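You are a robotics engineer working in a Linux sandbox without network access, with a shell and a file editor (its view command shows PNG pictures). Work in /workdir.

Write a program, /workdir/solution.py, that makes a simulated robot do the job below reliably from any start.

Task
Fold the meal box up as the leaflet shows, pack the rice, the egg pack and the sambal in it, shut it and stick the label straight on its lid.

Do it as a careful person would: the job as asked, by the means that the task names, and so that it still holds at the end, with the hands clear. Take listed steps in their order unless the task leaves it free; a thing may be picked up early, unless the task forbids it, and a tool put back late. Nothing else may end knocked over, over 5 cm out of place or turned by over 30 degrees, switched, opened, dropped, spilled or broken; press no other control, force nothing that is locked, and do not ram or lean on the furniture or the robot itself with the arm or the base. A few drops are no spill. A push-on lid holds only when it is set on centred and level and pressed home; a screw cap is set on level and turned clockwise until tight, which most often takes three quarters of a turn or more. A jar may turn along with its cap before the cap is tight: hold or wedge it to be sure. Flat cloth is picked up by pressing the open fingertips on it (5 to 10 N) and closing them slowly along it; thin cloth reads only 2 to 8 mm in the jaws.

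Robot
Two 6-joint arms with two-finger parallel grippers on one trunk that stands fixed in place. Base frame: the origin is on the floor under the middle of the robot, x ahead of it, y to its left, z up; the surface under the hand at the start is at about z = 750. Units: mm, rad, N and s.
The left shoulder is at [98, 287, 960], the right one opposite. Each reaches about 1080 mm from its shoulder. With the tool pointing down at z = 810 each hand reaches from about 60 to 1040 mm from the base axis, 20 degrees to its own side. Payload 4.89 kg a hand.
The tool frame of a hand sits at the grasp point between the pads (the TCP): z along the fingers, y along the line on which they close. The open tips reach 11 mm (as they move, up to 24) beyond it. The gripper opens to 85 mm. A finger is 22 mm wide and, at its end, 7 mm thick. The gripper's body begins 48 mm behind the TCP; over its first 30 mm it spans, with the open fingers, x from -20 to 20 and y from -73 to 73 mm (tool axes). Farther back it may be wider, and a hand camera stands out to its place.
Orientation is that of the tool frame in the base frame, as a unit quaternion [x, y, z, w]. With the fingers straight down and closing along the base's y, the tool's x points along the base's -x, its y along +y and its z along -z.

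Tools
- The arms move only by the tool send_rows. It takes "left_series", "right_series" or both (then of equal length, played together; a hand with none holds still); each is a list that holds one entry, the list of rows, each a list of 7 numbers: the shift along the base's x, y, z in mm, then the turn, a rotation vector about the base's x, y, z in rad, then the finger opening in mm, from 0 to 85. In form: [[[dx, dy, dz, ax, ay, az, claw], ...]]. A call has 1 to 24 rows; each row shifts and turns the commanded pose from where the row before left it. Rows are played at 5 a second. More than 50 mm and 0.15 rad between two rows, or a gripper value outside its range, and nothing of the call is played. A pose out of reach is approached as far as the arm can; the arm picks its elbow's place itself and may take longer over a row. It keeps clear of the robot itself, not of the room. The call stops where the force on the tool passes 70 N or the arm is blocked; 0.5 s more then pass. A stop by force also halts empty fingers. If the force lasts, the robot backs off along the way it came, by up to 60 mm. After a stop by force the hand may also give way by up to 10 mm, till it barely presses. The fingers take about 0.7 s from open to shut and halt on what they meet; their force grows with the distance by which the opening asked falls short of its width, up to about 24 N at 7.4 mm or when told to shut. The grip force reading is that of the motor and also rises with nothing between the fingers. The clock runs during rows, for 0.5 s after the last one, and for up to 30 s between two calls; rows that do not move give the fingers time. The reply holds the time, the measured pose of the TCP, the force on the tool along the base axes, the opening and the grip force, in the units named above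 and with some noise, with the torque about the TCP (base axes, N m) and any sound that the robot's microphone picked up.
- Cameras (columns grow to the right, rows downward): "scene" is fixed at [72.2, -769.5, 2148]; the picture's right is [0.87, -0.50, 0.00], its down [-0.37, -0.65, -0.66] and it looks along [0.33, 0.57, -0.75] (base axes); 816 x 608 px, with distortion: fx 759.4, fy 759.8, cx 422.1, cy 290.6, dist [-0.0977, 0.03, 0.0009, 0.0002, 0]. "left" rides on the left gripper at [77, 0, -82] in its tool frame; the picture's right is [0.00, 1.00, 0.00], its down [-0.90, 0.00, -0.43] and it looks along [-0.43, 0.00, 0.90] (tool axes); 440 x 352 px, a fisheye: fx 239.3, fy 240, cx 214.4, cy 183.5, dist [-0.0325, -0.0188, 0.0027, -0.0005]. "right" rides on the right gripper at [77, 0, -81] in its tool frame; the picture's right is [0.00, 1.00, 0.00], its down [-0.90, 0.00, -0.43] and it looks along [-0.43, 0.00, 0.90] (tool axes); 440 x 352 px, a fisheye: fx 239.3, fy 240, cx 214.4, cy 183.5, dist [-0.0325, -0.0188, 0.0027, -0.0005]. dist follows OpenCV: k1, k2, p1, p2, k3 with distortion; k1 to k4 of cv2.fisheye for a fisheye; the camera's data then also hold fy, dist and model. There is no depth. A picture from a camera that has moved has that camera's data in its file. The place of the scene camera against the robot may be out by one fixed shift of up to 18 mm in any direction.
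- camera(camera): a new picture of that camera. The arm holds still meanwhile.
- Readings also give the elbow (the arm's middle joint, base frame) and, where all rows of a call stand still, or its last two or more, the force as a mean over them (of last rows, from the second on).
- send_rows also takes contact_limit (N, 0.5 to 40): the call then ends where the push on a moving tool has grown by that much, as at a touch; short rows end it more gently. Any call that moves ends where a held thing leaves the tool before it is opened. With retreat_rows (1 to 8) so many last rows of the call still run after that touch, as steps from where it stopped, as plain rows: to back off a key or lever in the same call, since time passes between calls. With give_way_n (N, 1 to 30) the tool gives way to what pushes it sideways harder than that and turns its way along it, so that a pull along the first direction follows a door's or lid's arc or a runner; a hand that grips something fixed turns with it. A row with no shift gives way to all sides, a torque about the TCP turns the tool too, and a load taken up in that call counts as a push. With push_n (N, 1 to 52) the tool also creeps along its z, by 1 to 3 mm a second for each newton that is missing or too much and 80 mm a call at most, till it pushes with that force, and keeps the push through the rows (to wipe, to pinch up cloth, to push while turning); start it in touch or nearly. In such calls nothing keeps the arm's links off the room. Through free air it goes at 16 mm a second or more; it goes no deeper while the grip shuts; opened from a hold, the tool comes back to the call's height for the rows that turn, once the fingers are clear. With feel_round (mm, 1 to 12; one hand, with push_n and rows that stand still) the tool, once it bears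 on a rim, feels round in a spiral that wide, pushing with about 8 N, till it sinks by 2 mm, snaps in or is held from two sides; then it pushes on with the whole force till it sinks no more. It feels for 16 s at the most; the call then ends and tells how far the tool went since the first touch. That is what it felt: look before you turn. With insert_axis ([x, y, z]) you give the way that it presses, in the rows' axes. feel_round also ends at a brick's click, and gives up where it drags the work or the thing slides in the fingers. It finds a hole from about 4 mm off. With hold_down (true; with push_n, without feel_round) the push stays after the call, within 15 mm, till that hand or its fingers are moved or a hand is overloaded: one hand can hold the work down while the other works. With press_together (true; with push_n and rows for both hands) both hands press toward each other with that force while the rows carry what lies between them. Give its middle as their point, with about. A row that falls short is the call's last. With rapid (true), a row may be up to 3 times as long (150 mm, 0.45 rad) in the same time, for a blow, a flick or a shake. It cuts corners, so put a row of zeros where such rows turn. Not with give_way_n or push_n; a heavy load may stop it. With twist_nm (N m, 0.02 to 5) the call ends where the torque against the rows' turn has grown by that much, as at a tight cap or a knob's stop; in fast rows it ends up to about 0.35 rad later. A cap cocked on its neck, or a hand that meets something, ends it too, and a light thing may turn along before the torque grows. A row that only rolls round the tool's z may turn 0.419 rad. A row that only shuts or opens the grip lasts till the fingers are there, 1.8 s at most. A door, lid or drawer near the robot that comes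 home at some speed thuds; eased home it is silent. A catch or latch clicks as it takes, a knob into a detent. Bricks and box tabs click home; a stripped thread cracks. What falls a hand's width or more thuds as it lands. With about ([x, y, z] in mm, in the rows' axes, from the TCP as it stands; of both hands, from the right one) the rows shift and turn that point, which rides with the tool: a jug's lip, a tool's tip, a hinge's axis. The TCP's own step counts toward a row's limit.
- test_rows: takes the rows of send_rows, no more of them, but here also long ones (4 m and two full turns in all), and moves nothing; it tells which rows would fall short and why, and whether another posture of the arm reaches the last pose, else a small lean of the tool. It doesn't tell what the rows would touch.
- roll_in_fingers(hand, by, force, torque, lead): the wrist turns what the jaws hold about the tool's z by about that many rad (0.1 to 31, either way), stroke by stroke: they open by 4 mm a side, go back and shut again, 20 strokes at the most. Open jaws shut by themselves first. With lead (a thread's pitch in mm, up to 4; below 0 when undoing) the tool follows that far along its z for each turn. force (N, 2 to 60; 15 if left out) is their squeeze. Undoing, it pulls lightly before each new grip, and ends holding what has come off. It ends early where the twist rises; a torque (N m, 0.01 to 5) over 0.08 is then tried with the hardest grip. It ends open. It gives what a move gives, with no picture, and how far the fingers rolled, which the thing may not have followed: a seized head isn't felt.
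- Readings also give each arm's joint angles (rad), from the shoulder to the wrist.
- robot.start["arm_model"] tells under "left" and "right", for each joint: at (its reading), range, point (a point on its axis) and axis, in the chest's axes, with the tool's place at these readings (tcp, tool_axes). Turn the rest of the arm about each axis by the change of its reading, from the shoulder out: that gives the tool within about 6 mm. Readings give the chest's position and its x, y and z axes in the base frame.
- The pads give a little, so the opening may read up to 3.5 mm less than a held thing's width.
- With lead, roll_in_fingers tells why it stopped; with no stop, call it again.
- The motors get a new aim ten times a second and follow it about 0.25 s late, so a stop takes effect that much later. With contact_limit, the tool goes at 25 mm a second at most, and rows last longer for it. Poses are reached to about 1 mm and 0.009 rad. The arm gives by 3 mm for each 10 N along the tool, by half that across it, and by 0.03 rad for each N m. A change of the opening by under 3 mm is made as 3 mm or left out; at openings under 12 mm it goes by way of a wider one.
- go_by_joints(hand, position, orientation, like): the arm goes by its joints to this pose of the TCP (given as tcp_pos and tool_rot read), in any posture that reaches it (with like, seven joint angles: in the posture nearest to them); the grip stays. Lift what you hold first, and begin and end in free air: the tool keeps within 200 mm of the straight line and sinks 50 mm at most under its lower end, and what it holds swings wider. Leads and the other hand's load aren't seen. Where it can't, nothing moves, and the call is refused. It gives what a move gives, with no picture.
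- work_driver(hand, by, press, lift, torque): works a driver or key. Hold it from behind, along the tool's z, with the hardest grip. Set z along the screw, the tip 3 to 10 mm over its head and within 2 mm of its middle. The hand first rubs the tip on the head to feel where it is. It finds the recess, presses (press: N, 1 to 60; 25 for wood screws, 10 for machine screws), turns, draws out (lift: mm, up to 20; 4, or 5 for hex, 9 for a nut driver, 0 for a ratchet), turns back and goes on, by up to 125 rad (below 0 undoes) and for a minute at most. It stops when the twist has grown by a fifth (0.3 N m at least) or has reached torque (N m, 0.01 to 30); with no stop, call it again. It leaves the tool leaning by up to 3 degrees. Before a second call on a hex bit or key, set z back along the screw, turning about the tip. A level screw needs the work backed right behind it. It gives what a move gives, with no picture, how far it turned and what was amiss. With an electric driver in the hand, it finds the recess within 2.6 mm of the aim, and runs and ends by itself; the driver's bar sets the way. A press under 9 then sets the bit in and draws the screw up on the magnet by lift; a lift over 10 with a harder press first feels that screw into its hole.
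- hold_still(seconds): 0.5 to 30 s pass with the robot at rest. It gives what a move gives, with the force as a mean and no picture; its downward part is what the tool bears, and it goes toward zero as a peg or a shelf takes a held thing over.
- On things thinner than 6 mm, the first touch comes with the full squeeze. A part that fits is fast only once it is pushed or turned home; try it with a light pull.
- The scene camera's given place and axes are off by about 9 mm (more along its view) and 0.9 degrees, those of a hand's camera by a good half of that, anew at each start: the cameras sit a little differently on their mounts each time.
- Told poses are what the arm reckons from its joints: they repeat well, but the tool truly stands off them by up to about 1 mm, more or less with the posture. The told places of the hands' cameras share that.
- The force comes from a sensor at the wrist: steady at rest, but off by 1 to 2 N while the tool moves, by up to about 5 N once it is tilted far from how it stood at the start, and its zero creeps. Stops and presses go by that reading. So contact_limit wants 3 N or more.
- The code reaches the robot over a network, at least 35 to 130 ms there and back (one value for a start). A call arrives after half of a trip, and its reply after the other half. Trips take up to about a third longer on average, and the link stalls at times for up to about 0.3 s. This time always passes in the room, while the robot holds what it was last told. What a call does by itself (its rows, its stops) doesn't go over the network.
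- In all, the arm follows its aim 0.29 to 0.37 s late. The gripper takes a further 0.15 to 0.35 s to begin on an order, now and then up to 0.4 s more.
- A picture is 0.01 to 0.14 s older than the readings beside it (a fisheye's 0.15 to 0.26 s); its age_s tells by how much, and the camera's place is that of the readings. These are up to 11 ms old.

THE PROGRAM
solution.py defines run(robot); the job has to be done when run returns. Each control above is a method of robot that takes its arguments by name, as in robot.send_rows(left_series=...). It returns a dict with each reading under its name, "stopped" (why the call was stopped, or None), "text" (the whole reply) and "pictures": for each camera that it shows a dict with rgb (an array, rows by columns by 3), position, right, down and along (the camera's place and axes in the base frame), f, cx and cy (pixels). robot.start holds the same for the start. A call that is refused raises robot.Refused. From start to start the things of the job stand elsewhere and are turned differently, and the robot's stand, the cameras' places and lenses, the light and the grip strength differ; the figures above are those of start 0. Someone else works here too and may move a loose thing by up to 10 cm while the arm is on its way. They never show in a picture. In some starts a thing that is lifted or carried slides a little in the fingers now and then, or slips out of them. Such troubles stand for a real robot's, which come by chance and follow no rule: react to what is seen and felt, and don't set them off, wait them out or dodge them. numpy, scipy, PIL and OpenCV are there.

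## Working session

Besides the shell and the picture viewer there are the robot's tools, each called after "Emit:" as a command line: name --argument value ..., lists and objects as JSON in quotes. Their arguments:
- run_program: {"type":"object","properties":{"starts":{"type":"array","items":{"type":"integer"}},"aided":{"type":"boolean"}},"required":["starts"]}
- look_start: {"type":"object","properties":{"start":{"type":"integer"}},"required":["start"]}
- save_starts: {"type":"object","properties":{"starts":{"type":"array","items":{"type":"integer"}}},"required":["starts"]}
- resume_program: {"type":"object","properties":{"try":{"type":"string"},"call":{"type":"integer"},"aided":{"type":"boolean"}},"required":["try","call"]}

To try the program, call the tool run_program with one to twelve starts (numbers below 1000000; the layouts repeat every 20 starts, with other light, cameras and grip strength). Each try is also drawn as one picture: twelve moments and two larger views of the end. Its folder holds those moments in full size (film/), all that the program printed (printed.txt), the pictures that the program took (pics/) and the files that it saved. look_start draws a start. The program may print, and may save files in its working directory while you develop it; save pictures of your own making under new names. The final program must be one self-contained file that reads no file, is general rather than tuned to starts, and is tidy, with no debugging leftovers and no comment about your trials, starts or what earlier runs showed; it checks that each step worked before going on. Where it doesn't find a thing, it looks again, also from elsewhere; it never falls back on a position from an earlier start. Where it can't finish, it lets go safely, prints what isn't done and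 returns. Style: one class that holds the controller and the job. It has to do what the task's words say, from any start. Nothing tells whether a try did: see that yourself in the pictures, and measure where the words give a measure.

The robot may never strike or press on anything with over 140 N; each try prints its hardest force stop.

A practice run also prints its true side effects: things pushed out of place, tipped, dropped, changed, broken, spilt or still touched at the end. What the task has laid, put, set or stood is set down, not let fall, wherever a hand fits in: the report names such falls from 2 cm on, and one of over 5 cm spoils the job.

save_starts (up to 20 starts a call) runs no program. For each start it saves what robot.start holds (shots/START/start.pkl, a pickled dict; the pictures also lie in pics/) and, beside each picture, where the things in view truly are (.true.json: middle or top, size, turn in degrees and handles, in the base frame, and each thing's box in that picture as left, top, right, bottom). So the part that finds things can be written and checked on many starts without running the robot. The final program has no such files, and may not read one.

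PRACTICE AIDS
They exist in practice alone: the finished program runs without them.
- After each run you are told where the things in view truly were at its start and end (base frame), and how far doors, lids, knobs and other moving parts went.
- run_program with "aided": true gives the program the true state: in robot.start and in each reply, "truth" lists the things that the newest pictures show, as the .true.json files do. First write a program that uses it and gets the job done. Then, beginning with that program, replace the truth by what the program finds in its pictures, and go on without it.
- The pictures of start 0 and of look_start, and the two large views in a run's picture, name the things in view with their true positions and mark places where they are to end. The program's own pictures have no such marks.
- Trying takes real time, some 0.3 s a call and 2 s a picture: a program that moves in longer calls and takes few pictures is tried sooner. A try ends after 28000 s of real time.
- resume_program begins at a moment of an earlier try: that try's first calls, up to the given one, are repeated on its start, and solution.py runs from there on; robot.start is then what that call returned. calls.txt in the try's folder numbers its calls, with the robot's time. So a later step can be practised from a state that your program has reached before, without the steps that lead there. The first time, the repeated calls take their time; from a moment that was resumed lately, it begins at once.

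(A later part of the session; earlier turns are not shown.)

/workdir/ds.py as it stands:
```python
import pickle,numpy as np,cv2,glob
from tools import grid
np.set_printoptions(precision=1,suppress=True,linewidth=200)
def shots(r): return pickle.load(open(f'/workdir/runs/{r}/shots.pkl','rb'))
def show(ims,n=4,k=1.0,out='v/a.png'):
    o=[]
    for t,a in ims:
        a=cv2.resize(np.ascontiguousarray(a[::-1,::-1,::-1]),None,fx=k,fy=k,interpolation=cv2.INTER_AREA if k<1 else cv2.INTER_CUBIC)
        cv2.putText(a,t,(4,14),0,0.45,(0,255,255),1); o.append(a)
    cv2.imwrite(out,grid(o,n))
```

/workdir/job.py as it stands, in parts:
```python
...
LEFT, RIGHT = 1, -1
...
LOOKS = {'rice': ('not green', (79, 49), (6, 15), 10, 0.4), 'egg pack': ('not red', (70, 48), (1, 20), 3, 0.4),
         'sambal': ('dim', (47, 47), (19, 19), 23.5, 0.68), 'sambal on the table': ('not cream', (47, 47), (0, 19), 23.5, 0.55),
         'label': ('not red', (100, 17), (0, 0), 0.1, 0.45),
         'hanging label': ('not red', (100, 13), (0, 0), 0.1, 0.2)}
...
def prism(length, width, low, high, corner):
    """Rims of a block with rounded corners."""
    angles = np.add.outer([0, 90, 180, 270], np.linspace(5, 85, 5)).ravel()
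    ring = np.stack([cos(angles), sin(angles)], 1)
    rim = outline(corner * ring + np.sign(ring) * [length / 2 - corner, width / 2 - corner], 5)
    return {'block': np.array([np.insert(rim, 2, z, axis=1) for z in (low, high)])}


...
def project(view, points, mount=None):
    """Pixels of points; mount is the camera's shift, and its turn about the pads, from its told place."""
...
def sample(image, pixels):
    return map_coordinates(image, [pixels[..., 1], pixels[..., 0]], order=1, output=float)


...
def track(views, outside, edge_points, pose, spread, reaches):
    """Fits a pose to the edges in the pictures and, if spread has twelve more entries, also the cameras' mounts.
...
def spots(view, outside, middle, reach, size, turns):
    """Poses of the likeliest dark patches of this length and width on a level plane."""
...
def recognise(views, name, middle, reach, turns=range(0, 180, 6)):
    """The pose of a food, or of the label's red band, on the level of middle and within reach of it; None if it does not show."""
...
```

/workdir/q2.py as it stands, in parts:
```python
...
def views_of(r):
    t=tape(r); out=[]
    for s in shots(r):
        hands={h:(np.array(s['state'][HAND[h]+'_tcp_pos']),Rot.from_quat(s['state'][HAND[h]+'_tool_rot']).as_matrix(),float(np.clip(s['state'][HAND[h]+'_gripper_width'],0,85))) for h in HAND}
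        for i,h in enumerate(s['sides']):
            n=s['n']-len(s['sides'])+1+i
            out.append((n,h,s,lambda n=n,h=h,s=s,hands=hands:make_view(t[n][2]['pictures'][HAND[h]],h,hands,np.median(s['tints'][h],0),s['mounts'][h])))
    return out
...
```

```bash
cd /workdir; sed -n 860,1323p job.py
```

```text
        self.wait(4)
        self.note('front held')
        self.move({RIGHT: [front(a) for a in (130, 115, 100, 85, 72)]}, step=20)
        self.move({RIGHT: [self.at([-120, 0, 110], tool(90)), self.at([-100, -200, 130], tool(90))]})
        self.release(LEFT)

    def fold_ears(self, side):
        def ear(end, angle, short=0.0):
            if end > 0:
                r = rot('z', 4 * side) @ tool(0, left=side * np.interp(angle, [0, 110], [47, 55]))
            else:
                r = tool(0, left=side * np.interp(angle, [0, 70], [28, 34]), near=np.interp(angle, [0, 90, 150], [19, 8, -6]))
            along = np.array([-end * sin(angle), side * cos(angle), 0])
            out = np.array([end * cos(angle), side * sin(angle), 0])
            radius, height = np.interp(angle, [0, 90], [44, 37]), np.interp(angle, [60, 130], [14, 19])
            on_wall = np.array([0, side * 95, height]) + radius * along + (CARD / 2 + finger_reach(-out, r) + short) * out
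            return self.at([end * HALF_U, 0, 0] + rot('y', 4 * end) @ on_wall, r)

        def clear(point, left, near=0.0):
            return self.at(np.multiply(point, [1, side, 1]), tool(0, left=left * side, near=near))

        self.make_room(HAND[side] + ' ears')
        self.hold_flat_side(-side)
        for name, end, hover, low in ((' back ear', 1, ([108, 185, 110], 25), ([106, 172, 32], 36)),
                                      (' front ear', -1, ([-112, 142, 90], 26, 16), ([-106, 140, 45], 28, 19))):
            if self.shape[HAND[side] + name] >= 50:
                continue
            self.approach(lambda: {side: [clear(*hover)]})
            if self.move({side: [clear(*low), ear(end, 0, 27 + 5 * end)]}, contact_limit=15):
                raise RuntimeError('the hand meets something beside the box')
            self.note('at ear')
            self.shape[HAND[side] + name] = 86
            self.move({side: [ear(end, a) for a in (0, 15, 30, 45, 60, 75, 90, 105, 120, 134, 146, 154)]}, step=14)
            self.wait(3)
            self.note('ear held')
            last = ear(end, 70)
            self.move({side: [ear(end, a) for a in (130, 110, 90)]
                       + [last, self.shifted(last, [-5 * end, 18 * side, 25]), clear([-25, 150, 100], 26, 5)]}, step=30)
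        self.shape.update(front=78, back=78)
        self.release(-side)

    def stand_walls(self):
        """Pushes the front and back walls upright, so that the ears lie low enough for a side wall to roll over them."""
        front, back = partial(self.before_front, LEFT), partial(self.behind_lid, LEFT)
        self.hold_flat_side(RIGHT)
        first = front(70, -8)
        self.move({LEFT: [self.shifted(first, [-15, 170, 70]), self.shifted(first, [-5, 0, 50]), first]})
        self.move({LEFT: [front(a) for a in (78, 85, 91)]}, rest=4)
        self.note('front stood')
        last, first = front(72), back(70, lead=-10)
        self.move({LEFT: [front(82), last, self.shifted(last, [0, 0, 50]), self.shifted(last, [0, 250, 90]), self.shifted(first, [0, 90, 10]), first]})
        self.move({LEFT: [back(a) for a in (76, 82, 87, 92)]}, rest=4)
        self.note('back stood')
        self.move({LEFT: [back(a) for a in (87, 81, 74)] + [self.shifted(back(74), [0, 90, 0])]})
        self.shape.update(front=86, back=86)
        self.release(RIGHT)

    def roll_side(self, side):
        """Folds a side flap's end over, raises it over the ears and presses its tabs into the base."""
        def fingertip(s, z, lean, opening, finger):
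            r = tool(0, left=lean * side, near=np.interp(lean, [10, 35], [4, 0]))
            return self.at(np.array([0, side * s, z]) + 3.3 * r[:, 2], r, opening, across=finger * side * (opening / 2 + 3.5))

        def pusher(slope, lead=0.0):
            s, z = np.add(chain([WALL, 6.9], [0, slope / 5]), beside(slope, 69.3, 69.3 * sin(slope) - 22, 22))
            return self.at([0, side * (HALF_V + s - lead), max(z, 5)], tool(0, left=22 * side))

        def roller(slope, lean, opening):
            return fingertip(175 + 51 * cos(slope) + 7 * sin(slope), 7 + 51 * sin(slope) - 7 * cos(slope), lean, opening, -1)

        def lifter(angle, radius, off, lean, opening=50):
            return fingertip(HALF_V + radius * cos(angle) + off * sin(angle), CARD / 2 + radius * sin(angle) - off * cos(angle), lean, opening, 1)

        def astride(z, opening):
            return self.at([0, side * (99.7 - max(opening, 9.5) / 2), z], tool(0, near=15), opening)

        outer, top, inner = (f'{HAND[side]} {part}' for part in ('outer', 'top', 'inner'))
        self.make_room(HAND[side] + ' side')
        start, r = np.array([0, side * 261.5, 3]), tool(45 * side, left=-8 * side, near=5)
        self.approach(lambda: {-side: [self.at([-25, -150 * side, 150], r), self.at([-15, -40 * side, 120], r)],
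                               side: [self.at(start + [0, 0, 127], tool())]})
        self.move({-side: [self.at([-3, -28 * side, 6], r)]})
        self.hold(-side, 28)
        if self.shape.get(outer, 0) < 25:
            if self.shape.get(inner, 0) < 8:
                self.move({side: [self.at(start, tool())]}, rest=1)
                self.catch_edge(side, [0, -side, 0], 15)
                self.move({side: [self.by(side, [0, -side * 77 * (1 - cos(a)), 75 * sin(a)]) for a in (2, *range(5, 58, 4))]})
                self.note('side lift')
                self.withdraw(side, [0, 42 * side, -10])
                self.look(side)
                self.shape[inner] = 20
                self.check({inner: 8})
            self.move({side: [pusher(20, -12)]})
            self.move({side: [pusher(a) for a in (20, 28, 38, 50)]
                       + [roller(*p) for p in ((62, 22, 24), (72, 22, 24), (85, 25, 24), (100, 29, 30), (115, 35, 38), (130, 40, 46))]
                       + [lifter(0, 86, -3.5, 40), lifter(0, 82, -1.9, 40), lifter(0, 78.5, -1.9, 40)]}, step=14)
            self.note('rolled over')
            way = [lifter(*p) for p in ((3, 78, -1, 40), (7, 77.5, 0.5, 42), (12, 76.5, 2.5, 45), (20, 74, 4.6, 48), (32, 71, 4.6, 50))]
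        else:
            way = [lifter(30, 115, 4.6, 50, 80), lifter(32, 70, 4.6, 50, 80)]
        self.shape.update({outer: 50, top: 25, inner: 78})
        self.clicks = 0
        way += [lifter(angle, radius, 4.6, lean) for angle, radius, lean in ((45, 68, 48), (60, 65, 42), (74, 62, 32), (86, 58, 18), (88, 52, 8))]
        self.move({side: way + [astride(45, 48)]}, step=14)
        self.note('raised')
        self.let_go(-side)
        self.move({-side: [self.by(-side, [-10, -20 * side, 90]), self.by(-side, [-30, -150 * side, 140])]})
        way = [astride(*p) for p in ((39, 42), (33, 36), (29, 31), (26, 26), (23, 21), (21, 16), (19, 12), (17, 8), (14, 8), (11, 8))]
        for _ in range(3):
            if self.clicks < 2:
                self.press_tabs(side, way)
                way = way[-3:-8:-1] + way[-6:]
        if not self.clicks:
            raise RuntimeError('the tabs do not click home')
        self.shape.update({f'{HAND[side]} {part}': 90 for part in LOCKED}, front=88.5, back=90)
        self.withdraw(side, [0, 0, 22], 50)
        self.move({side: [self.by(side, [-10, 0, 80])]})

    def press_tabs(self, side, way):
        """Squeezes a rolled side wall together and presses it down, a little harder if its two tabs have not clicked."""
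        self.move({side: way}, rest=2)
        self.note('down')
        self.lean_on(side, [0, 0, -1], 56)
        if self.clicks < 2:
            self.lean_on(side, [0, 0, -1], 64)
        self.wait(1)
        self.note('pressed')

    # ---------------------------------------------------------------- packing
    def in_box(self, pose, margin=0.0):
        return pose is not None and beyond(complex(*pose[:2]), self.box, (HALF_U, HALF_V)) < margin

    def look_into_box(self, name):
        self.move({LEFT: [self.at([-25, 0, 230], tool(), 85)]})
        self.locate()
        return self.in_box(recognise(self.views[:1], name, self.box[:3] + [0, 0, CARD], 130))

    def pack(self, name):
        width, near, u, side = FOOD[name]

        def holding(foot, axes, opening, back=0.0):
            r = axes @ tool(near=near)
            return foot + axes @ [0, 0, 7] - r[:, 2] * (tip_length(width) + back), r, opening

        def grasp(pose, height=0.0, opening=width + 18):
            turn = pose[3] if side else self.board[0][3]
            return holding(pose[:3] + [0, 0, height + TABLE - self.box[2]], rot('z', (turn + 100) % 180 - 100), opening)

        def inside(opening, shift=(0, 0, 0), back=0.0):
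            foot = self.origin + self.axes @ np.add([u, v, CARD + 1 + width / 2 * sin(tilt)], shift)
            return holding(foot, self.axes @ rot('x', tilt * side), opening, back)

        if name in self.taken and self.look_into_box(name):
            return
        if name in self.laid and not self.attempt(name, partial(self.hunt, LEFT, name, BOARD)):
            print(f'The {name} was set down in the box and shows nowhere else.')
            return
        food = self.hunt(LEFT, name, BOARD)
        self.make_room('packing', food)
        self.move({LEFT: [grasp(food, 190, 85)]})
        for height in (70, 30):
            food[2] = self.box[2] + BOARD * (beyond(complex(*food[:2]), *self.board) < 0)
            self.move({LEFT: [grasp(food, height)]}, rest=1)
            before, food = food, recognise(self.look(LEFT), name, food[:3], 150)
            self.note(f'F{name}')
            if food is None or np.linalg.norm((food - before)[:2]) > height / 3:
                raise RuntimeError(f'the {name} has been moved')
        if self.move({LEFT: [grasp(food, 20), grasp(food)]}, rest=1, contact_limit=4):
            raise RuntimeError(f'a finger meets something beside the {name}')
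        self.note('at ' + name)
        self.move({LEFT: [grasp(food, opening=0)]}, rest=1)
        self.note('gripped')
        self.taken.add(name)
        tilt = 22 * abs(side)
        v = side * (31 + width / 2 * cos(tilt)) if side else -6
        try:
            self.check_grip(name)
            self.move({LEFT: [self.by(LEFT, [0, 0, 40])] + [inside(0, [-25 - u, 230 - v, z]) for z in (45, 100)]}, step=30)
            self.check_grip(name)
            self.locate()
            self.move({LEFT: [inside(0, [-25 - u, 90 - v, 100]), inside(0, [-10, -12 * side, 100])]}, step=30)
            self.check_grip(name)
            for attempt, shift in enumerate(((0, 0), (-4 if side else -1.5, 4), (0, -8))):
                if attempt:
                    self.move({LEFT: [self.by(LEFT, [0, 0, 10])]})
                u, v = u + shift[0], v + shift[1]
                above = inside(0, [-3 * abs(side), -10 * side, 15 if side else 27])
                self.move({LEFT: [above, (*inside(0), 4)]}, rest=1, contact_limit=6)
                self.note('placed')
                if self.pose(LEFT)[0][2] < inside(0)[0][2] + 8:
                    break
            if self.tip(LEFT)[2] > 50:
                raise RuntimeError(f'the {name} does not go into the box')
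        except self.troubles:
            self.put_back(grasp(food, opening=0), width)
            raise
        self.laid.add(name)
        self.withdraw(LEFT, [0, 0, 0], width + 6)
        self.move({LEFT: [(*inside(width + 6, back=30), 10), inside(width + 6, [-20, 0, 95], 30), self.at([-40, 0, 190], tool(), 85)]})
        self.note('packed')
        if not self.look_into_box(name):
            raise RuntimeError(f'the {name} does not show in the box')

    def check_grip(self, name):
        if abs(self.opening(LEFT) + 1 - FOOD[name][0]) > 5:
            raise RuntimeError(f'the {name} is not held well')

    def put_back(self, grasp, width):
        """Sets down what the left hand may still hold where it was taken from."""
        if self.opening(LEFT) > 15:
            if np.linalg.norm(self.pose(LEFT)[0] - grasp[0]) > 20:
                self.move({LEFT: [self.by(LEFT, [0, 0, max(120 - self.tip(LEFT)[2], 0)]), self.shifted(grasp, [0, 0, 110])]})
                self.move({LEFT: [grasp]}, contact_limit=5)
            self.move({LEFT: [self.by(LEFT, [0, 0, 0], min(max(self.opening(LEFT), width) + 15, 85))]}, rest=1)

    # ---------------------------------------------------------------- shutting
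    def take_tuck(self, side):
        r = tool(-90 * side, near=-2)
        self.approach(lambda: {side: [self.at([50, 190 * side, 290], r, 85), self.at([68, 0, 290], r, 85)]})
        self.move({side: [self.at([65, 0, 232], r, 85)]})
        self.move({side: [self.by(side, [0, 0, 0], 0)]}, rest=1)
        self.hold(side, 8)
        self.check_tuck(side)

    def check_tuck(self, side):
        if self.opening(side) < 1.2:
            raise RuntimeError('the tuck flap is not between the fingers')

    def hold_right_wall(self):
        r = tool(90, left=-18)
        self.approach(lambda: {RIGHT: [self.at([0, -150, 130], r, 40)]})
        self.move({RIGHT: [self.at([0, -103, 82], r, 40)]})
        self.hold(RIGHT, 20)

    def fold_wing(self, side):
        r = rot('z', 4 * side) @ tool(0, left=side * 60)

        def wing(angle, short=0.0):
            along = np.array([-sin(angle), side * cos(angle), 0])
            out = np.array([cos(angle), side * sin(angle), 0])
            radius = np.interp(angle, [0, 90], [48, 42])
            return self.at([63, side * 86.9, 135] + radius * along + (CARD / 2 + finger_reach(-out, r) + short) * out, r)

        self.take_tuck(-side)
        first = wing(0, 15)
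        self.move({side: [self.shifted(first, [-60, 110 * side, 50]), self.shifted(first, [0, 60 * side, 20]), first]})
        self.shape[HAND[side] + ' wing'] = 86
        self.move({side: [wing(a) for a in (0, 15, 30, 45, 60, 75, 90, 105, 120, 134, 144, 150)]}, step=14)
        self.note('wing')
        self.wait(3)
        self.move({side: [wing(a) for a in (130, 110, 90, 70)] + [self.shifted(wing(70), [-20, 70 * side, 20])]}, step=30)
        self.leave_tuck(-side)

    def fold_tuck(self):
        """Turns the pinched tuck flap about its crease."""
        def turned(angle, back=0.0, opening=0):
            turn = self.axes @ rot('y', -angle) @ self.axes.T
            return crease + self.axes @ [angle / 8, 0, 0] + turn @ (p - crease - back * r[:, 2]), turn @ r, opening

        self.hold_right_wall()
        self.take_tuck(LEFT)
        p, r = self.pose(LEFT)
        crease = self.origin + self.axes @ [self.tip(LEFT)[0], 0, 190]
        self.shape['tuck'] = 46
        self.move({LEFT: [turned(a) for a in range(8, 81, 8)]})
        self.note('tuck')
        self.wait(3)
        self.check_tuck(LEFT)
        self.move({LEFT: [turned(a) for a in (72, 64, 56, 48)]})
        self.move({LEFT: [turned(48, 0, 40)]}, rest=1)
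        self.move({LEFT: [turned(48, 55, 40), self.at([0, 190, 280], tool(-90), 85)]})
        self.let_go(RIGHT)

    def shut_lid(self):
        """Pulls the tuck flap down, brings the lid over with the flap bent in, and presses it home."""
        def contacts(lid, tuck, along_lid, along_tuck):
            """Where the fingertips touch the outsides of the lid and of the tuck flap, in the side view."""
            crease = np.array([HALF_U - 117.5 * sin(lid), 74.3 + 117.5 * cos(lid)])
            a = lid + tuck
            return (crease + along_lid * np.array([sin(lid), -cos(lid)]) + 4.6 * np.array([cos(lid), sin(lid)]),
                    crease + along_tuck * np.array([-sin(a), cos(a)]) + 4.6 * np.array([cos(a), sin(a)]))

        def jaws(point, near, opening, finger):
            r = tool(-90, near=near)
            return self.at(np.array([point[0], 15, point[1]]) + 3.3 * r[:, 2], r, opening, across=finger * (opening / 2 + 3.3))

        def astride(lid, tuck):
            back, front = contacts(lid, tuck, 30 + (lid > 4) * lid / 7, 45 - (lid > 4) * lid / 20)
            d = back - front
            return jaws(back, np.degrees(np.arctan2(d[1], d[0])), np.hypot(*d) - 6.6, 1)

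        self.hold_right_wall()
        over = self.shifted(jaws(contacts(0, 44, 0, 50)[1], 0, 50, -1), [0, 0, 25])
        self.approach(lambda: {LEFT: [self.at([30, 190, 280], tool(-90), 50), self.shifted(over, [0, 0, 20])]})
        self.shape.update(lid=55, tuck=65)
        for way in ([over] + [jaws(contacts(lid, tuck, 0, 49)[1], 0, 50, -1) for lid, tuck in ((0, 46), (4, 58), (7, 70), (7, 82))],
                    [jaws(contacts(lid, tuck, 0, 47)[1], -5, 48, -1) for lid, tuck in ((6, 93), (4, 104))] + [astride(4, 116)],
                    [astride(lid, 116) for lid in range(10, 65, 6)],
                    [jaws(contacts(lid, 0, along, 0)[0], near, 42, 1) for lid, along, near in ((67, 30, 20), (71, 24, 12), (77, 24, 5), (84, 25, 0), (90, 26, 0))]):
            self.move({LEFT: way}, step=14)
            self.note('lid')
        for force in (10, 22):
            self.push(LEFT, [0, 0, -1], force, rows=10)
            self.note('lid pressed')
            if self.tip(LEFT)[2] < LID_TOP - 1:
                self.shape.update({'lid': 91, 'tuck': 90, 'left wing': 90, 'right wing': 90})
                break
        self.withdraw(LEFT, [0, 0, 60])
        self.let_go(RIGHT)

    # ---------------------------------------------------------------- labelling
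    def see_label(self, views, label):
        band = recognise(views, 'label', placed([BAND, 0, 0], label), 160)
        if band is None:
            raise RuntimeError('the label has been moved')
        return self.label_pose(band)

    def peel_label(self):
        """Scoops up the label's free third, which bends about a line 15 mm before its middle, and peels from the right corner."""
        def over(point, r, opening=85):
            return placed(point, label) + [0, 0, TABLE - self.box[2]], rot('z', label[3]) @ r, opening

        def pinch(shift=(0, 0, 0), opening=0, roll=0.0):
            r = rot('x', -roll) @ tool(90, near=28)
            corner = np.add([-15.3, 40 - 75 * cos(roll), 75 * sin(roll)], shift)
            return over(corner - r[:, 2] * (PINCH - opening / 7 + tip_length(0)), r, opening)

        label, views = self.label_pose(self.hunt(RIGHT, 'label', FEEDER)), []
        for point, r in (([10, 0, 110], tool()), ([0, -20, 70], tool(70, near=10))):
            self.move({RIGHT: [over(point, r)]}, rest=1)
            views = self.look(RIGHT) + views
            label = self.see_label(views, label)
        self.note('Flabel')
        self.move({RIGHT: [pinch((-20, 0, 35), 36)]}, rest=1)
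        if np.linalg.norm(self.see_label(self.look(RIGHT), label) - label) > 9:
            raise RuntimeError('the label has been moved')
        self.move({RIGHT: [pinch((-20, 0, -16), 36), (*pinch((-2.5, 0, -16), 36), 7), (*pinch(opening=36), 5)]}, rest=1)
        self.note('scooped')
        self.move({RIGHT: [pinch(opening=16)]})
        self.move({RIGHT: [pinch()]}, rest=2)
        self.note('pinched')
        self.taken.add('label')
        for most in (6, 10):
            self.move({RIGHT: [pinch(roll=a) for a in np.linspace(0, most, 9)]}, rest=1)
            self.note('twisted')
            if not self.move({RIGHT: [pinch((4, 0, 25))]}, step=3, contact_limit=7):
                self.move({RIGHT: [pinch((20, 0, 105))]}, step=20)
                self.note('peeled')
                return
        self.move({RIGHT: [pinch(), pinch(opening=20)]}, rest=2)
        raise RuntimeError('the label does not come off the feeder')

    def band_on_lid(self, name, height):
        """How far the label's red band is, in the left picture, from its place on the lid (ahead, left, turn); None if it does not show."""
        place = placed([BAND, LABEL_V, height], self.box)
        band = recognise(self.views[:1], name, place, 75, self.box[3] + np.arange(66, 115, 6))
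        return None if band is None else np.append(((band[:3] - place) @ self.axes)[:2], band[3] - self.box[3] - 90)

    def label_shows(self):
        """Tells whether the label lies on the lid, and prints how well."""
        self.move({LEFT: [self.by(LEFT, [0, 0, 40]), self.at([20, LABEL_V, 190], tool(), 85)]}, rest=1)
        self.locate()
        off = self.band_on_lid('label', LID_TOP)
        self.note(f'labelled {off}')
        if off is not None:
            print(f'The label lies {np.hypot(*off[:2]):.0f} mm and {abs(off[2]):.1f} degrees from its place.')
        return off is not None

    def stick_label(self):
        """Sets the label's far edge on the lid, lays it down from there and presses it on."""
        def pinch(slope, opening=0, shift=(0, 0, 0)):
            r, turn = tool(90, near=90 - LAY), rot('z', 1.5 - error[2])
            corner = np.add([46 - 61.3 * cos(slope), -35, 61.3 * sin(slope)], shift) - PINCH * r[:, 2]
            p, r, _ = self.at([BAND - 1 - error[0], LABEL_V + 1 - error[1], LID_TOP] + turn @ (corner - [BAND, 0, 0]), turn @ r)
            return p, r, opening

        if 'label' in self.taken and self.label_shows():
            return
        self.peel_label()
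        r, error = tool(-90, left=15), np.zeros(3)
        self.move({RIGHT: [pinch(LAY, shift=(0, -60, 60))]})
        self.approach(lambda: {RIGHT: [pinch(LAY, shift=(0, 0, 25))], LEFT: [self.at([50, 20, 190], r, 85)]})
        hanging = self.band_on_lid('hanging label', LID_TOP + 18)
        self.note(f'over lid {hanging}')
        if hanging is not None:
            error = np.clip((hanging - HANGING) * [1, 0.5, 1], [-10, -5, -6], [10, 5, 6])
        self.move({RIGHT: [pinch(LAY, shift=(0, 0, 25))]}, rest=1)
        self.note(f"corrected {error} {self.look(LEFT) and self.band_on_lid('hanging label', LID_TOP + 18)}")
        self.move({RIGHT: [pinch(a) for a in (LAY, 30, 25, 20, 15, 10, 5, 1)]}, step=4, rest=1)
        self.note('laid')
        self.move({LEFT: [self.at([15, LABEL_V, LID_TOP + 30], r, 24), self.at([15, LABEL_V, LID_TOP + 3], r, 24)]})
        self.push(LEFT, [0, 0, -1], 8, hold_down=True)
        self.move({RIGHT: [pinch(1, 8)]}, rest=2)
        self.move({RIGHT: [pinch(1, 8, (-25, 0, 10))]}, step=3)
        self.note('out')
        self.move({RIGHT: [self.by(RIGHT, [-12, 0, 25]), self.overlook(RIGHT)]})
        self.withdraw(LEFT, [0, 0, 15])
        for u in (30, 0, -30):
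            for opening in (0, 60):
                self.move({LEFT: [self.by(LEFT, [0, 0, 8])] + [self.at([u, LABEL_V, LID_TOP + z], tool(), opening) for z in (12, 2)]})
                self.push(LEFT, [0, 0, -1], 8, rows=6)
        if not self.label_shows():
            raise RuntimeError('the label does not show on the lid')

    # ---------------------------------------------------------------- the job
    def check(self, least):
        """Fails unless each of these creases has been bent at least that far, and the last pictures show it so."""
        angles = {panel: min(self.gauge(panel), self.shape.get(panel, 0)) for panel in least}
        short = {panel: angle for panel, angle in angles.items() if angle < least[panel]}
        self.shape.update(short)
        if short:
            raise RuntimeError(', '.join(f'the {panel} stands at {angle:.0f} degrees' for panel, angle in short.items()))

    def attempt(self, name, *actions):
        try:
            for action in actions:
                action()
        except self.troubles as trouble:
            print(f'Trouble ({name}): {trouble}')
            self.note('aborted ' + str(trouble))
            return False
        return True

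    def ensure(self, name, step, least):
        """Does a step till it has worked, four times at the most; tells whether it has."""
        for _ in range(4):
            finished = self.attempt(name, step)
            if not finished:
                self.stand_clear()
            if self.attempt(name, self.stand_off, partial(self.check, least)) and (finished or least):
                self.note('done ' + name)
                return True
        return False

    def steps(self):
        """Name, action, and the least angles of the creases afterwards."""
        yield 'find the things', self.survey, {}
        yield 'lift the back wall', self.lift_back, {'back': 18}
        yield 'fold the back wall', self.fold_back, {'back': 72}
        yield 'lift the front wall', self.lift_front, {'front': 8}
        yield 'fold the front wall', self.fold_front, {'front': 70}
        for side in (RIGHT, LEFT):
            yield f'fold the {HAND[side]} ears', partial(self.fold_ears, side), {f'{HAND[side]} {end} ear': 50 for end in ('back', 'front')}
        yield 'stand the walls upright', self.stand_walls, {'front': 79, 'back': 80}
        for side in HAND:
            yield f'lock the {HAND[side]} wall', partial(self.roll_side, side), {HAND[side] + ' outer': 80}
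        for name in FOOD:
            yield f'pack the {name}', partial(self.pack, name), {}
        for side in HAND:
            yield f'fold the {HAND[side]} wing', partial(self.fold_wing, side), {HAND[side] + ' wing': 55}
        yield 'fold the tuck flap', self.fold_tuck, {}
        yield 'shut the lid', self.shut_lid, {'lid': 84}
        yield 'stick the label on', self.stick_label, {}

    def work(self):
        steps = list(self.steps())
        while steps and self.ensure(*steps[0]):
            steps.pop(0)
        print('Not done: ' + '; '.join(step[0] for step in steps) + '.' if steps else 'The box is packed, shut and labelled.')


def run(robot):
    Job(robot).work()
```

```bash
cd /workdir; cat q2.py; cat q1.py; cat tq.py; cat build.py; grep -n "" runs/063_start25/log.txt | tail -40 | cut -c1-260
```

```text
import sys
from ds import *
from tq import *
from job import *
def views_of(r):
    t=tape(r); out=[]
    for s in shots(r):
        hands={h:(np.array(s['state'][HAND[h]+'_tcp_pos']),Rot.from_quat(s['state'][HAND[h]+'_tool_rot']).as_matrix(),float(np.clip(s['state'][HAND[h]+'_gripper_width'],0,85))) for h in HAND}
        for i,h in enumerate(s['sides']):
            n=s['n']-len(s['sides'])+1+i
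            out.append((n,h,s,lambda n=n,h=h,s=s,hands=hands:make_view(t[n][2]['pictures'][HAND[h]],h,hands,np.median(s['tints'][h],0),s['mounts'][h])))
    return out
if __name__=='__main__':
    ims=[]
    for n,h,s,mk in views_of('063_start25'):
        if n in (334,337,344,352,358,360,362):
            v=mk(); c=np.array(s['known']['sambal']['centre']); p=project(v,c+[0,0,9])
            col=v['colour']; w=np.log(col[...,0]/col[...,2])
            ring=[project(v,c+[0,0,9]+r*np.array([[cos(a),sin(a),0] for a in range(0,360,30)])) for r in (19,36)]
            print(n,'in',sample(w,ring[0]).round(2),sample(col[...,2],ring[0]).mean().round(),'\n   out',sample(w,ring[1]).round(2),sample(col[...,2],ring[1]).round())
import sys
from ds import *
from tq import *
r=sys.argv[1]; t=tape(r); ns=[int(x) for x in sys.argv[3:]]
ims=[]
for n in ns:
    k=n
    while t[k][0]!='camera': k+=1
    nm,kw,x=t[k]; ims.append((f'{k} {kw["camera"]}',x['pictures'][kw['camera']]['rgb']))
show(ims,int(sys.argv[2]))
import pickle,numpy as np,sys
np.set_printoptions(precision=1,suppress=True,linewidth=200)
def tape(r): return pickle.load(open(f'/workdir/runs/{r}/tape.pkl','rb'))
def dump(r,a,b,hand='right',t=None):
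    t=t or tape(r)
    for i in range(a,b+1):
        nm,k,x=t[i]
        if nm=='camera': continue
        o={q:v for q,v in k.items() if 'series' not in q}; rows=k.get(hand+'_series',[[]])[0]
        print(i,nm,o,len(rows),np.sum(rows,0)[:3] if rows else '', 't',x['clock'],np.array(x[hand+'_tcp_pos']),'F',np.array(x[hand+'_force']),'w',x[hand+'_gripper_width'],[l[:110] for l in x['text'].split('\n') if not l.startswith(('left','right','chest','clock','stopped: None','stops so')) and l.strip()])
import re,ast,sys
s=open('/workdir/job.py').read()
s=s.replace("    def note(self, text):\n        pass\n\n","")
s=re.sub(r"^ *self\.note\(.*\)\n","",s,flags=re.M)
ast.parse(s); assert 'note' not in s
open(sys.argv[1] if len(sys.argv)>1 else '/workdir/solution.py','w').write(s)
print(len(s.split('\n')),'lines; long:',[i+1 for i,l in enumerate(s.split('\n')) if len(l)>130])
44:rolled over #234 t=364 GLin=20/21 |l [0.2 153.5 19.2] F[-1 3 -1] w50 | Lin=136 Ltop=9 Lout=7
45:raised #235 t=369 |l [-0.2 76.4 46.1] F[1 1 1] w48 | Lin=124 Ltop=7 Lout=89 Lfe=89 Lbe=89
46:down #238 t=375 |l [1.3 93.2 20.3] F[0 -2 20] w9 |r [-34.3 -178.7 154.1] F[0 0 1] w0 | Lin=119 Lout=90 Ltop=60 box[1. -1.8 -0.1 0.]
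47: >> #240 ['heard: click, click']
48:pressed #244 t=387 |l [1.8 93.6 7.1] F[-4 1 53] w10 | Lin=86 Ltop=94 F=88 B=88
49:done lock the left wall #249 t=393 L1.00/1 GLout=92/90 | 
50:held #254 t=400 L0.95/0 |l [-3.4 27.8 3.4] F[-7 3 29] w0 |r [-0.6 -262.1 130.1] F[-1 0 0] w0 | 
51:landed #259 t=406 L0.77/0e[2. -0.4 -0.4] |r [-0.2 -262. -0.2] F[-3 0 4] w0 | 
52:edge #268 t=420 |r [0.7 -254.5 0.] F[-1 -15 4] w0 | 
53:side lift #269 t=423 |r [0.9 -215.4 62.5] F[2 -3 2] w0 | Rin=52 Rtop=13
54:rolled over #273 t=431 GRin=22/22 |l [-2.5 28.1 3.3] F[-4 2 28] w0 |r [0.5 -153.1 19.6] F[0 -2 3] w50 | Rin=138 Rtop=8 Rout=8
55:raised #274 t=436 |r [0. -76.4 46.3] F[1 -1 2] w48 | Rin=124 Rtop=7 Rout=90 Rfe=90 Rbe=90
56:down #277 t=442 |l [-33.5 177.6 152.7] F[0 0 -1] w0 |r [1.3 -95.6 18.8] F[0 -3 16] w10 | Rin=120 Rtop=60
57: >> #279 ['heard: click, click']
58:pressed #283 t=453 |r [2. -95.5 7.7] F[-6 -7 53] w10 | Rin=87 Rtop=94
59:done lock the right wall #288 t=460 L0.98/2 GRout=92/90 | box[0.8 1.3 0.1 0.]
60:Frice #293 t=468 <rice err[-0.2 0.6] -4.7> <rice err[-2.4 0.4] -1.1> |l [217.6 302.9 88.2] F[1 0 1] w68 |r [-13. -239.1 230.8] F[0 -1 1] w85 | 
61:Frice #295 t=470 <rice err[-2.9 -0.6] -1.4> |l [216.4 302.1 49.] F[1 0 1] w68 | 
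62:at rice #296 t=472 |l [215.5 301.7 18.5] F[0 1 0] w68 | 
63:gripped #297 t=475 |l [216.2 303.5 12.4] F[1 0 3] w48 | rice[789. 366. 768. 68. 0.]
64:placed #302 t=485 L0.66/1 |l [19.4 52.3 16.2] F[1 1 1] w48 | rice[20.4 50.8 22. 0.7 22.]
65:packed #304 t=490 |l [-40.8 0.6 190.7] F[-1 0 -1] w85 | rice[20.5 51.8 13. -0.3 0.]
66:done pack the rice #310 t=494 L0.91/1 <rice err[-2.2 0.2] -0.4> L0.98/2 | 
67:Fegg pack #315 t=502 <egg err[-2.5 1.1] 1.0> <egg err[-2.4 0.8] -0.4> |l [136.2 338.8 88.9] F[0 0 1] w66 |r [-9.7 -239.3 231.] F[0 -1 0] w85 | 
68:Fegg pack #317 t=504 <egg err[-1.9 0.5] -0.8> |l [135.6 338.2 49.] F[0 0 0] w66 | 
69:at egg pack #318 t=506 |l [136.6 337.6 19.2] F[0 0 1] w66 | 
70:gripped #319 t=508 |l [137.5 339.4 13.2] F[1 0 1] w48 | egg [710. 397. 768. 68. 0.]
71:placed #324 t=519 L0.67/1 |l [22.7 -52.1 17.5] F[0 1 -2] w48 | egg [23. -50.6 22. -0.1 22.]
72:packed #326 t=523 |l [-40.2 -0.5 190.] F[0 0 0] w85 | egg [22.9 -52.6 13. -0.1 0.]
73:done pack the egg pack #332 t=528 L0.96/2 <egg err[-0.3 0.7] -0.4> L0.98/2 | 
74:Fsambal #337 t=534 <samb err[-2.8 0.8] 0.0> <samb err[-1.7 1.2] 0.0> |l [65.6 371.5 89.1] F[0 0 0] w65 | 
75:Fsambal #339 t=536 <samb err[-2. 1.] 0.0> |l [66. 371.4 49.] F[-1 0 0] w65 | 
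76:at sambal #340 t=538 |l [65.9 371.5 19.1] F[0 0 0] w65 | 
77:gripped #341 t=540 |l [66.1 371.5 13.1] F[0 0 2] w47 | 
78: >> #342 ['heard: thud']
79:aborted the sambal is not held well #346 t=546 L0.39/1 |l [-39.5 -6.2 108.3] F[0 1 0] w0 | samb[529. 172. 759. -129. 180.]
80:aborted the sambal is not to be seen #362 t=568 L0.88/0 L0.57/1 <samb None> <samb None> <samb None> <samb None> |l [54.6 377. 288.6] F[0 0 -1] w85 | 
81:aborted the sambal is not to be seen #378 t=589 L0.89/1 L0.56/1 <samb None> <samb None> <samb None> <samb None> |l [52. 376.7 288.9] F[0 0 0] w85 | 
82:aborted the sambal is not to be seen #394 t=610 L0.90/1 L0.56/1 <samb None> <samb None> <samb None> <samb err[77.9 -162.9] 0.0> | 
83:end #401 t=620 L0.88/1 |l [-12.3 240.3 230.2] F[-1 0 -1] w85 | 
```

```bash
cd /workdir; cat > q4.py <<'E'
from q2 import *
import job,time
for n,h,s,mk in views_of('063_start25'):
    if n>=343 and h==LEFT:
        v=mk(); c=np.array(s['known']['sambal']['centre']); p=project(v,c)
        t=time.time()
        r=recognise([v],'sambal',np.array([620,280,s['box'][2]+8]),330)
        print(n,s['tag'][:20],'pix',p.round(),'free',sample(v['free'],p[None]),None if r is None else (r[:2]-c[:2]).round(1),round(time.time()-t,1))
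E
OMP_NUM_THREADS=1 python q4.py; python q1.py 063_start25 3 344 352 358 360 362 394
```

```text
344 gripped pix [103. 142.] free [1.] [  73.6 -169.9] 0.0
352 aborted the sambal i pix [185. 171.] free [1.] [  80.5 -166.5] 0.0
355 aborted the sambal i pix [304. 125.] free [1.] None 0.1
358 aborted the sambal i pix [134. 144.] free [1.] None 0.1
360 aborted the sambal i pix [202. 176.] free [1.] [110.4 336.9] 0.1
362 aborted the sambal i pix [65. 88.] free [1.] [-144.2   17. ] 0.1
368 aborted the sambal i pix [186. 170.] free [1.] [  80.2 -167.9] 0.0
371 aborted the sambal i pix [303. 122.] free [1.] None 0.1
374 aborted the sambal i pix [135. 145.] free [1.] [-2.7  2.9] 0.1
376 aborted the sambal i pix [203. 175.] free [1.] [110.1 337.1] 0.1
378 aborted the sambal i pix [65. 89.] free [1.] [-144.4   17.4] 0.1
384 aborted the sambal i pix [185. 170.] free [1.] [  79.7 -167.1] 0.0
387 aborted the sambal i pix [304. 124.] free [1.] None 0.1
390 aborted the sambal i pix [136. 144.] free [1.] None 0.1
392 aborted the sambal i pix [203. 175.] free [1.] [-5.4 -0.3] 0.1
394 aborted the sambal i pix [65. 88.] free [1.] [  77.9 -162.9] 0.0
400 aborted the sambal i pix [186. 170.] free [1.] [  79.9 -167. ] 0.0
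```

View /workdir/v/a.png

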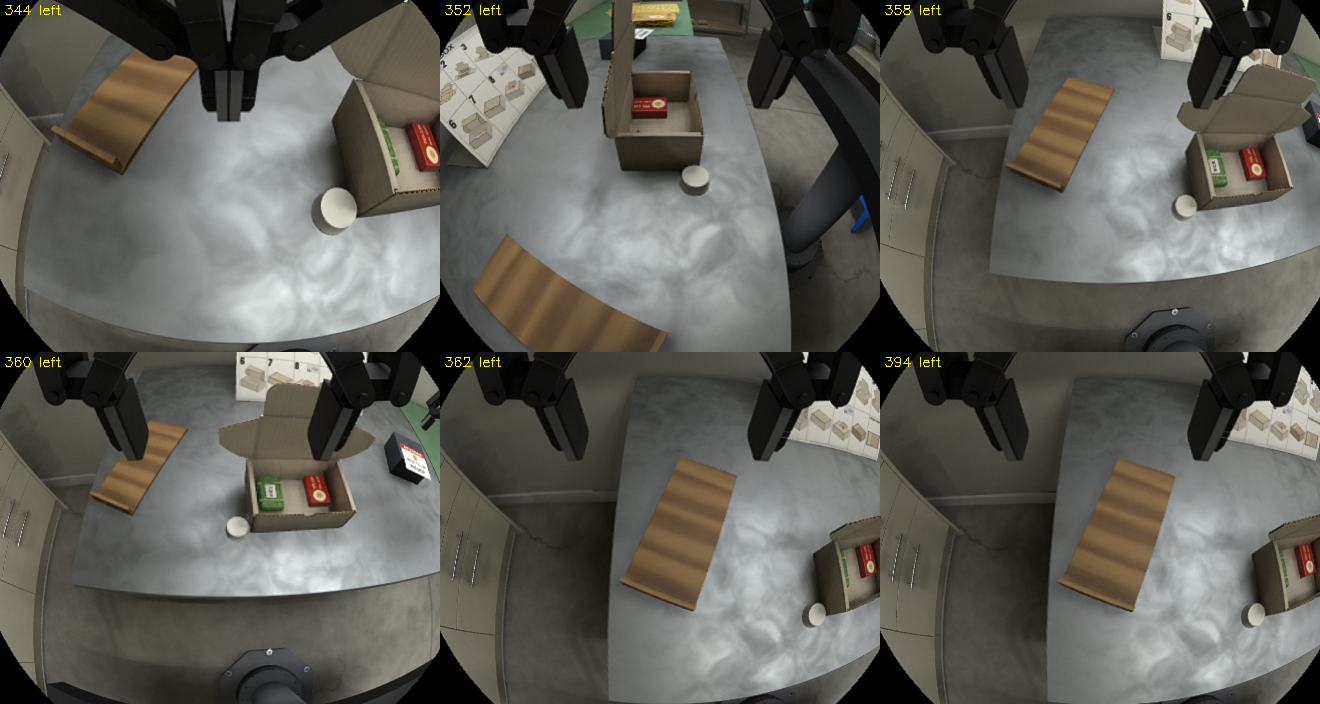

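```bash
cd /workdir; cat > q4.py <<'E'
from q2 import *
import job,time
for n,h,s,mk in views_of('063_start25'):
    if n in (337,344,352,358,360,362,374) and h==LEFT:
        v=mk(); c=np.array(s['known']['sambal']['centre']); p=project(v,c)
        print(n,c,s['box'],v['position'],p,project(v,np.array([529,172,759.])), s['mounts'][h], v['rgb'].shape)
E
OMP_NUM_THREADS=1 python q4.py; cat ds.py
```

```text
337 [637. 425. 767.] [588.5  50.8 750.7   2.9] [562.3 454.  938.3] [212.  190.7] [ -7.4 180.5] [ 2.6 -7.3  3.1 -0.2  0.3 -0.2] (352, 440, 3)
344 [529. 172. 759.] [588.5  50.8 750.7   2.9] [473.6 276.1 973.9] [103.  141.6] [103.  141.6] [ 2.6 -7.3  3.1 -0.2  0.3 -0.2] (352, 440, 3)
352 [529. 172. 759.] [588.6  50.2 750.7   3. ] [ 558.8  387.6 1049.9] [185.2 170.9] [185.2 170.9] [ 2.6 -7.3  3.1 -0.2  0.3 -0.2] (352, 440, 3)
358 [529. 172. 759.] [587.5  51.5 750.7   3.3] [ 421.8  309.5 1161.1] [134.1 144.5] [134.1 144.5] [ 2.6 -7.3  3.1 -0.2  0.3 -0.2] (352, 440, 3)
360 [529. 172. 759.] [587.5  51.5 750.7   3.3] [ 352.3  189.9 1182. ] [201.9 175.8] [201.9 175.8] [ 2.6 -7.3  3.1 -0.2  0.3 -0.2] (352, 440, 3)
362 [529. 172. 759.] [587.5  51.5 750.7   3.3] [ 542.7  430.4 1131.9] [64.5 88. ] [64.5 88. ] [ 2.6 -7.3  3.1 -0.2  0.3 -0.2] (352, 440, 3)
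374 [529. 172. 759.] [587.9  51.2 750.7   3.1] [ 421.4  310.9 1161.1] [135.4 144.6] [135.4 144.6] [ 2.6 -7.3  3.1 -0.2  0.3 -0.2] (352, 440, 3)
import pickle,numpy as np,cv2,glob
from tools import grid
np.set_printoptions(precision=1,suppress=True,linewidth=200)
def shots(r): return pickle.load(open(f'/workdir/runs/{r}/shots.pkl','rb'))
def show(ims,n=4,k=1.0,out='v/a.png'):
    o=[]
    for t,a in ims:
        a=cv2.resize(np.ascontiguousarray(a[::-1,::-1,::-1]),None,fx=k,fy=k,interpolation=cv2.INTER_AREA if k<1 else cv2.INTER_CUBIC)
        cv2.putText(a,t,(4,14),0,0.45,(0,255,255),1); o.append(a)
    cv2.imwrite(out,grid(o,n))
```

```bash
cd /workdir; cat > q4.py <<'E'
from q2 import *
import job,time
ims=[]
for n,h,s,mk in views_of('063_start25'):
    if n in (344,352,358,360,362,394) and h==LEFT:
        v=mk(); c=np.array(s['known']['sambal']['centre']); middle=np.array([620,280,s['box'][2]+8])
        for key in ('sambal','sambal on the table'):
            outside,size,heights,corner,least=LOOKS[key]
            ep=partial(silhouette, prism(*size, *heights, corner), ['block'])
            for pose in spots(v,outside,middle+[0,0,np.mean(heights)],330,size,[0]):
                p0=pose.copy(); pose[2]=middle[2]
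                pose,sup,doubt=track([v],outside,ep,pose,[10,10,0,0],(8,4,3))
                print(n,key,(p0[:2]-c[:2]).round(),(pose[:2]-c[:2]).round(),'%.2f %.1f'%(sup,doubt))
        ims.append((str(n),np.uint8(np.dstack([v['not cream']*255]*3))))
show(ims,3)
E
OMP_NUM_THREADS=1 python q4.py
```

```text
344 sambal [  73. -162.] [  74. -170.] 0.69 2.0
344 sambal [  73. -102.] [  75. -101.] 0.38 1.3
344 sambal [  34. -105.] [  37. -103.] 0.38 1.3
344 sambal [-8.  3.] [-8.  4.] 0.21 1.1
344 sambal [82. 21.] [80. 21.] 0.10 1.8
344 sambal [ 145. -186.] [ 143. -186.] 0.18 4.2
344 sambal on the table [-2.  6.] [-2.  5.] 0.43 0.7
344 sambal on the table [-128.  -21.] [-129.  -22.] 0.05 3.3
344 sambal on the table [106. 327.] [112. 334.] 0.25 1.9
344 sambal on the table [-140.  195.] [-147.  192.] 0.03 3.9
344 sambal on the table [52.  0.] [44. -4.] 0.01 5.4
344 sambal on the table [ 43. 318.] [ 39. 315.] 0.07 3.2
352 sambal [  76. -168.] [  80. -166.] 0.84 2.5
352 sambal [-5.  3.] [-4.  4.] 0.41 1.2
352 sambal [ 73. -99.] [ 72. -98.] 0.10 2.9
352 sambal [  28. -150.] [  30. -154.] 0.43 2.3
352 sambal [-95. 234.] [-92. 234.] 0.09 2.8
352 sambal [397. -21.] [398. -19.] 0.31 6.2
352 sambal on the table [1. 6.] [-0.  4.] 0.52 1.1
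352 sambal on the table [-143.   30.] [-147.   25.] 0.30 1.6
352 sambal on the table [-137.  159.] [-146.  154.] 0.22 1.5
352 sambal on the table [403.  -9.] [415. -11.] 0.31 6.4
352 sambal on the table [-230.   96.] [-227.  100.] 0.17 2.0
352 sambal on the table [-137. -171.] [-139. -172.] 0.13 7.4
358 sambal [  73. -165.] [  77. -166.] 0.57 2.2
358 sambal [ 73. -54.] [ 72. -53.] 0.33 1.7
358 sambal [  79. -108.] [  80. -108.] 0.40 1.7
358 sambal [139.  -6.] [140.  -6.] 0.31 1.9
358 sambal [  34. -111.] [  35. -110.] 0.40 1.7
358 sambal [-5.  3.] [-6.  1.] 0.40 1.3
358 sambal on the table [-5.  6.] [-3.  4.] 0.55 1.2
358 sambal on the table [ 73. -69.] [ 68. -77.] 0.15 2.4
358 sambal on the table [400. -15.] [406. -17.] 1.00 8.2
358 sambal on the table [-152.   36.] [-151.   36.] 0.04 3.9
358 sambal on the table [-146. -201.] [-147. -200.] 0.03 8.2
358 sambal on the table [52. -3.] [ 53. -18.] 0.18 2.3
360 sambal [  73. -171.] [  73. -167.] 0.36 1.9
360 sambal [-2.  3.] [-1.  1.] 0.46 1.3
360 sambal [  76. -117.] [  77. -117.] 0.35 1.7
360 sambal [  43. -117.] [  43. -115.] 0.39 1.7
360 sambal [ 67. -72.] [ 66. -77.] 0.22 2.2
360 sambal [-113.  -60.] [-111.  -60.] 0.06 3.4
360 sambal on the table [-8.  0.] [-5.  0.] 0.49 1.3
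360 sambal on the table [ 73. -72.] [ 68. -75.] 0.09 3.2
360 sambal on the table [397. -21.] [397. -21.] 0.00 inf
360 sambal on the table [400. -72.] [400. -72.] 0.00 inf
360 sambal on the table [109. 330.] [110. 337.] 0.65 3.8
360 sambal on the table [ 40. -12.] [ 41. -20.] 0.18 2.3
362 sambal [  76. -165.] [  78. -164.] 0.64 4.4
362 sambal [118. 327.] [121. 327.] 0.14 2.0
362 sambal [-2.  6.] [-3.  6.] 0.41 1.5
362 sambal [  85. -102.] [  85. -101.] 0.63 2.4
362 sambal [-95. 105.] [-95. 105.] 0.05 3.7
362 sambal [ 40. 324.] [ 42. 322.] 0.19 1.5
362 sambal on the table [1. 9.] [2. 6.] 0.53 1.2
362 sambal on the table [-140.   24.] [-144.   17.] 0.63 2.0
362 sambal on the table [232. 366.] [239. 371.] 0.38 1.5
362 sambal on the table [400. -84.] [400. -84.] 0.11 10.0
362 sambal on the table [67.  6.] [68. 18.] 0.08 3.1
362 sambal on the table [229. 414.] [238. 413.] 0.10 3.1
394 sambal [  76. -165.] [  78. -163.] 0.74 3.8
394 sambal [121. 324.] [126. 326.] 0.19 1.7
394 sambal [-5.  6.] [-3.  6.] 0.46 1.4
394 sambal [  85. -102.] [  85. -101.] 0.56 2.3
394 sambal [-95. 105.] [-95. 105.] 0.05 3.7
394 sambal [ 40. 324.] [ 41. 322.] 0.24 1.4
394 sambal on the table [1. 9.] [1. 7.] 0.57 1.3
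394 sambal on the table [-140.   21.] [-144.   16.] 0.63 2.0
394 sambal on the table [232. 366.] [238. 371.] 0.34 1.6
394 sambal on the table [397. -81.] [397. -81.] 0.10 10.0
394 sambal on the table [64.  3.] [62.  2.] 0.01 9.7
394 sambal on the table [  10. -150.] [  10. -150.] 0.04 10.0
```

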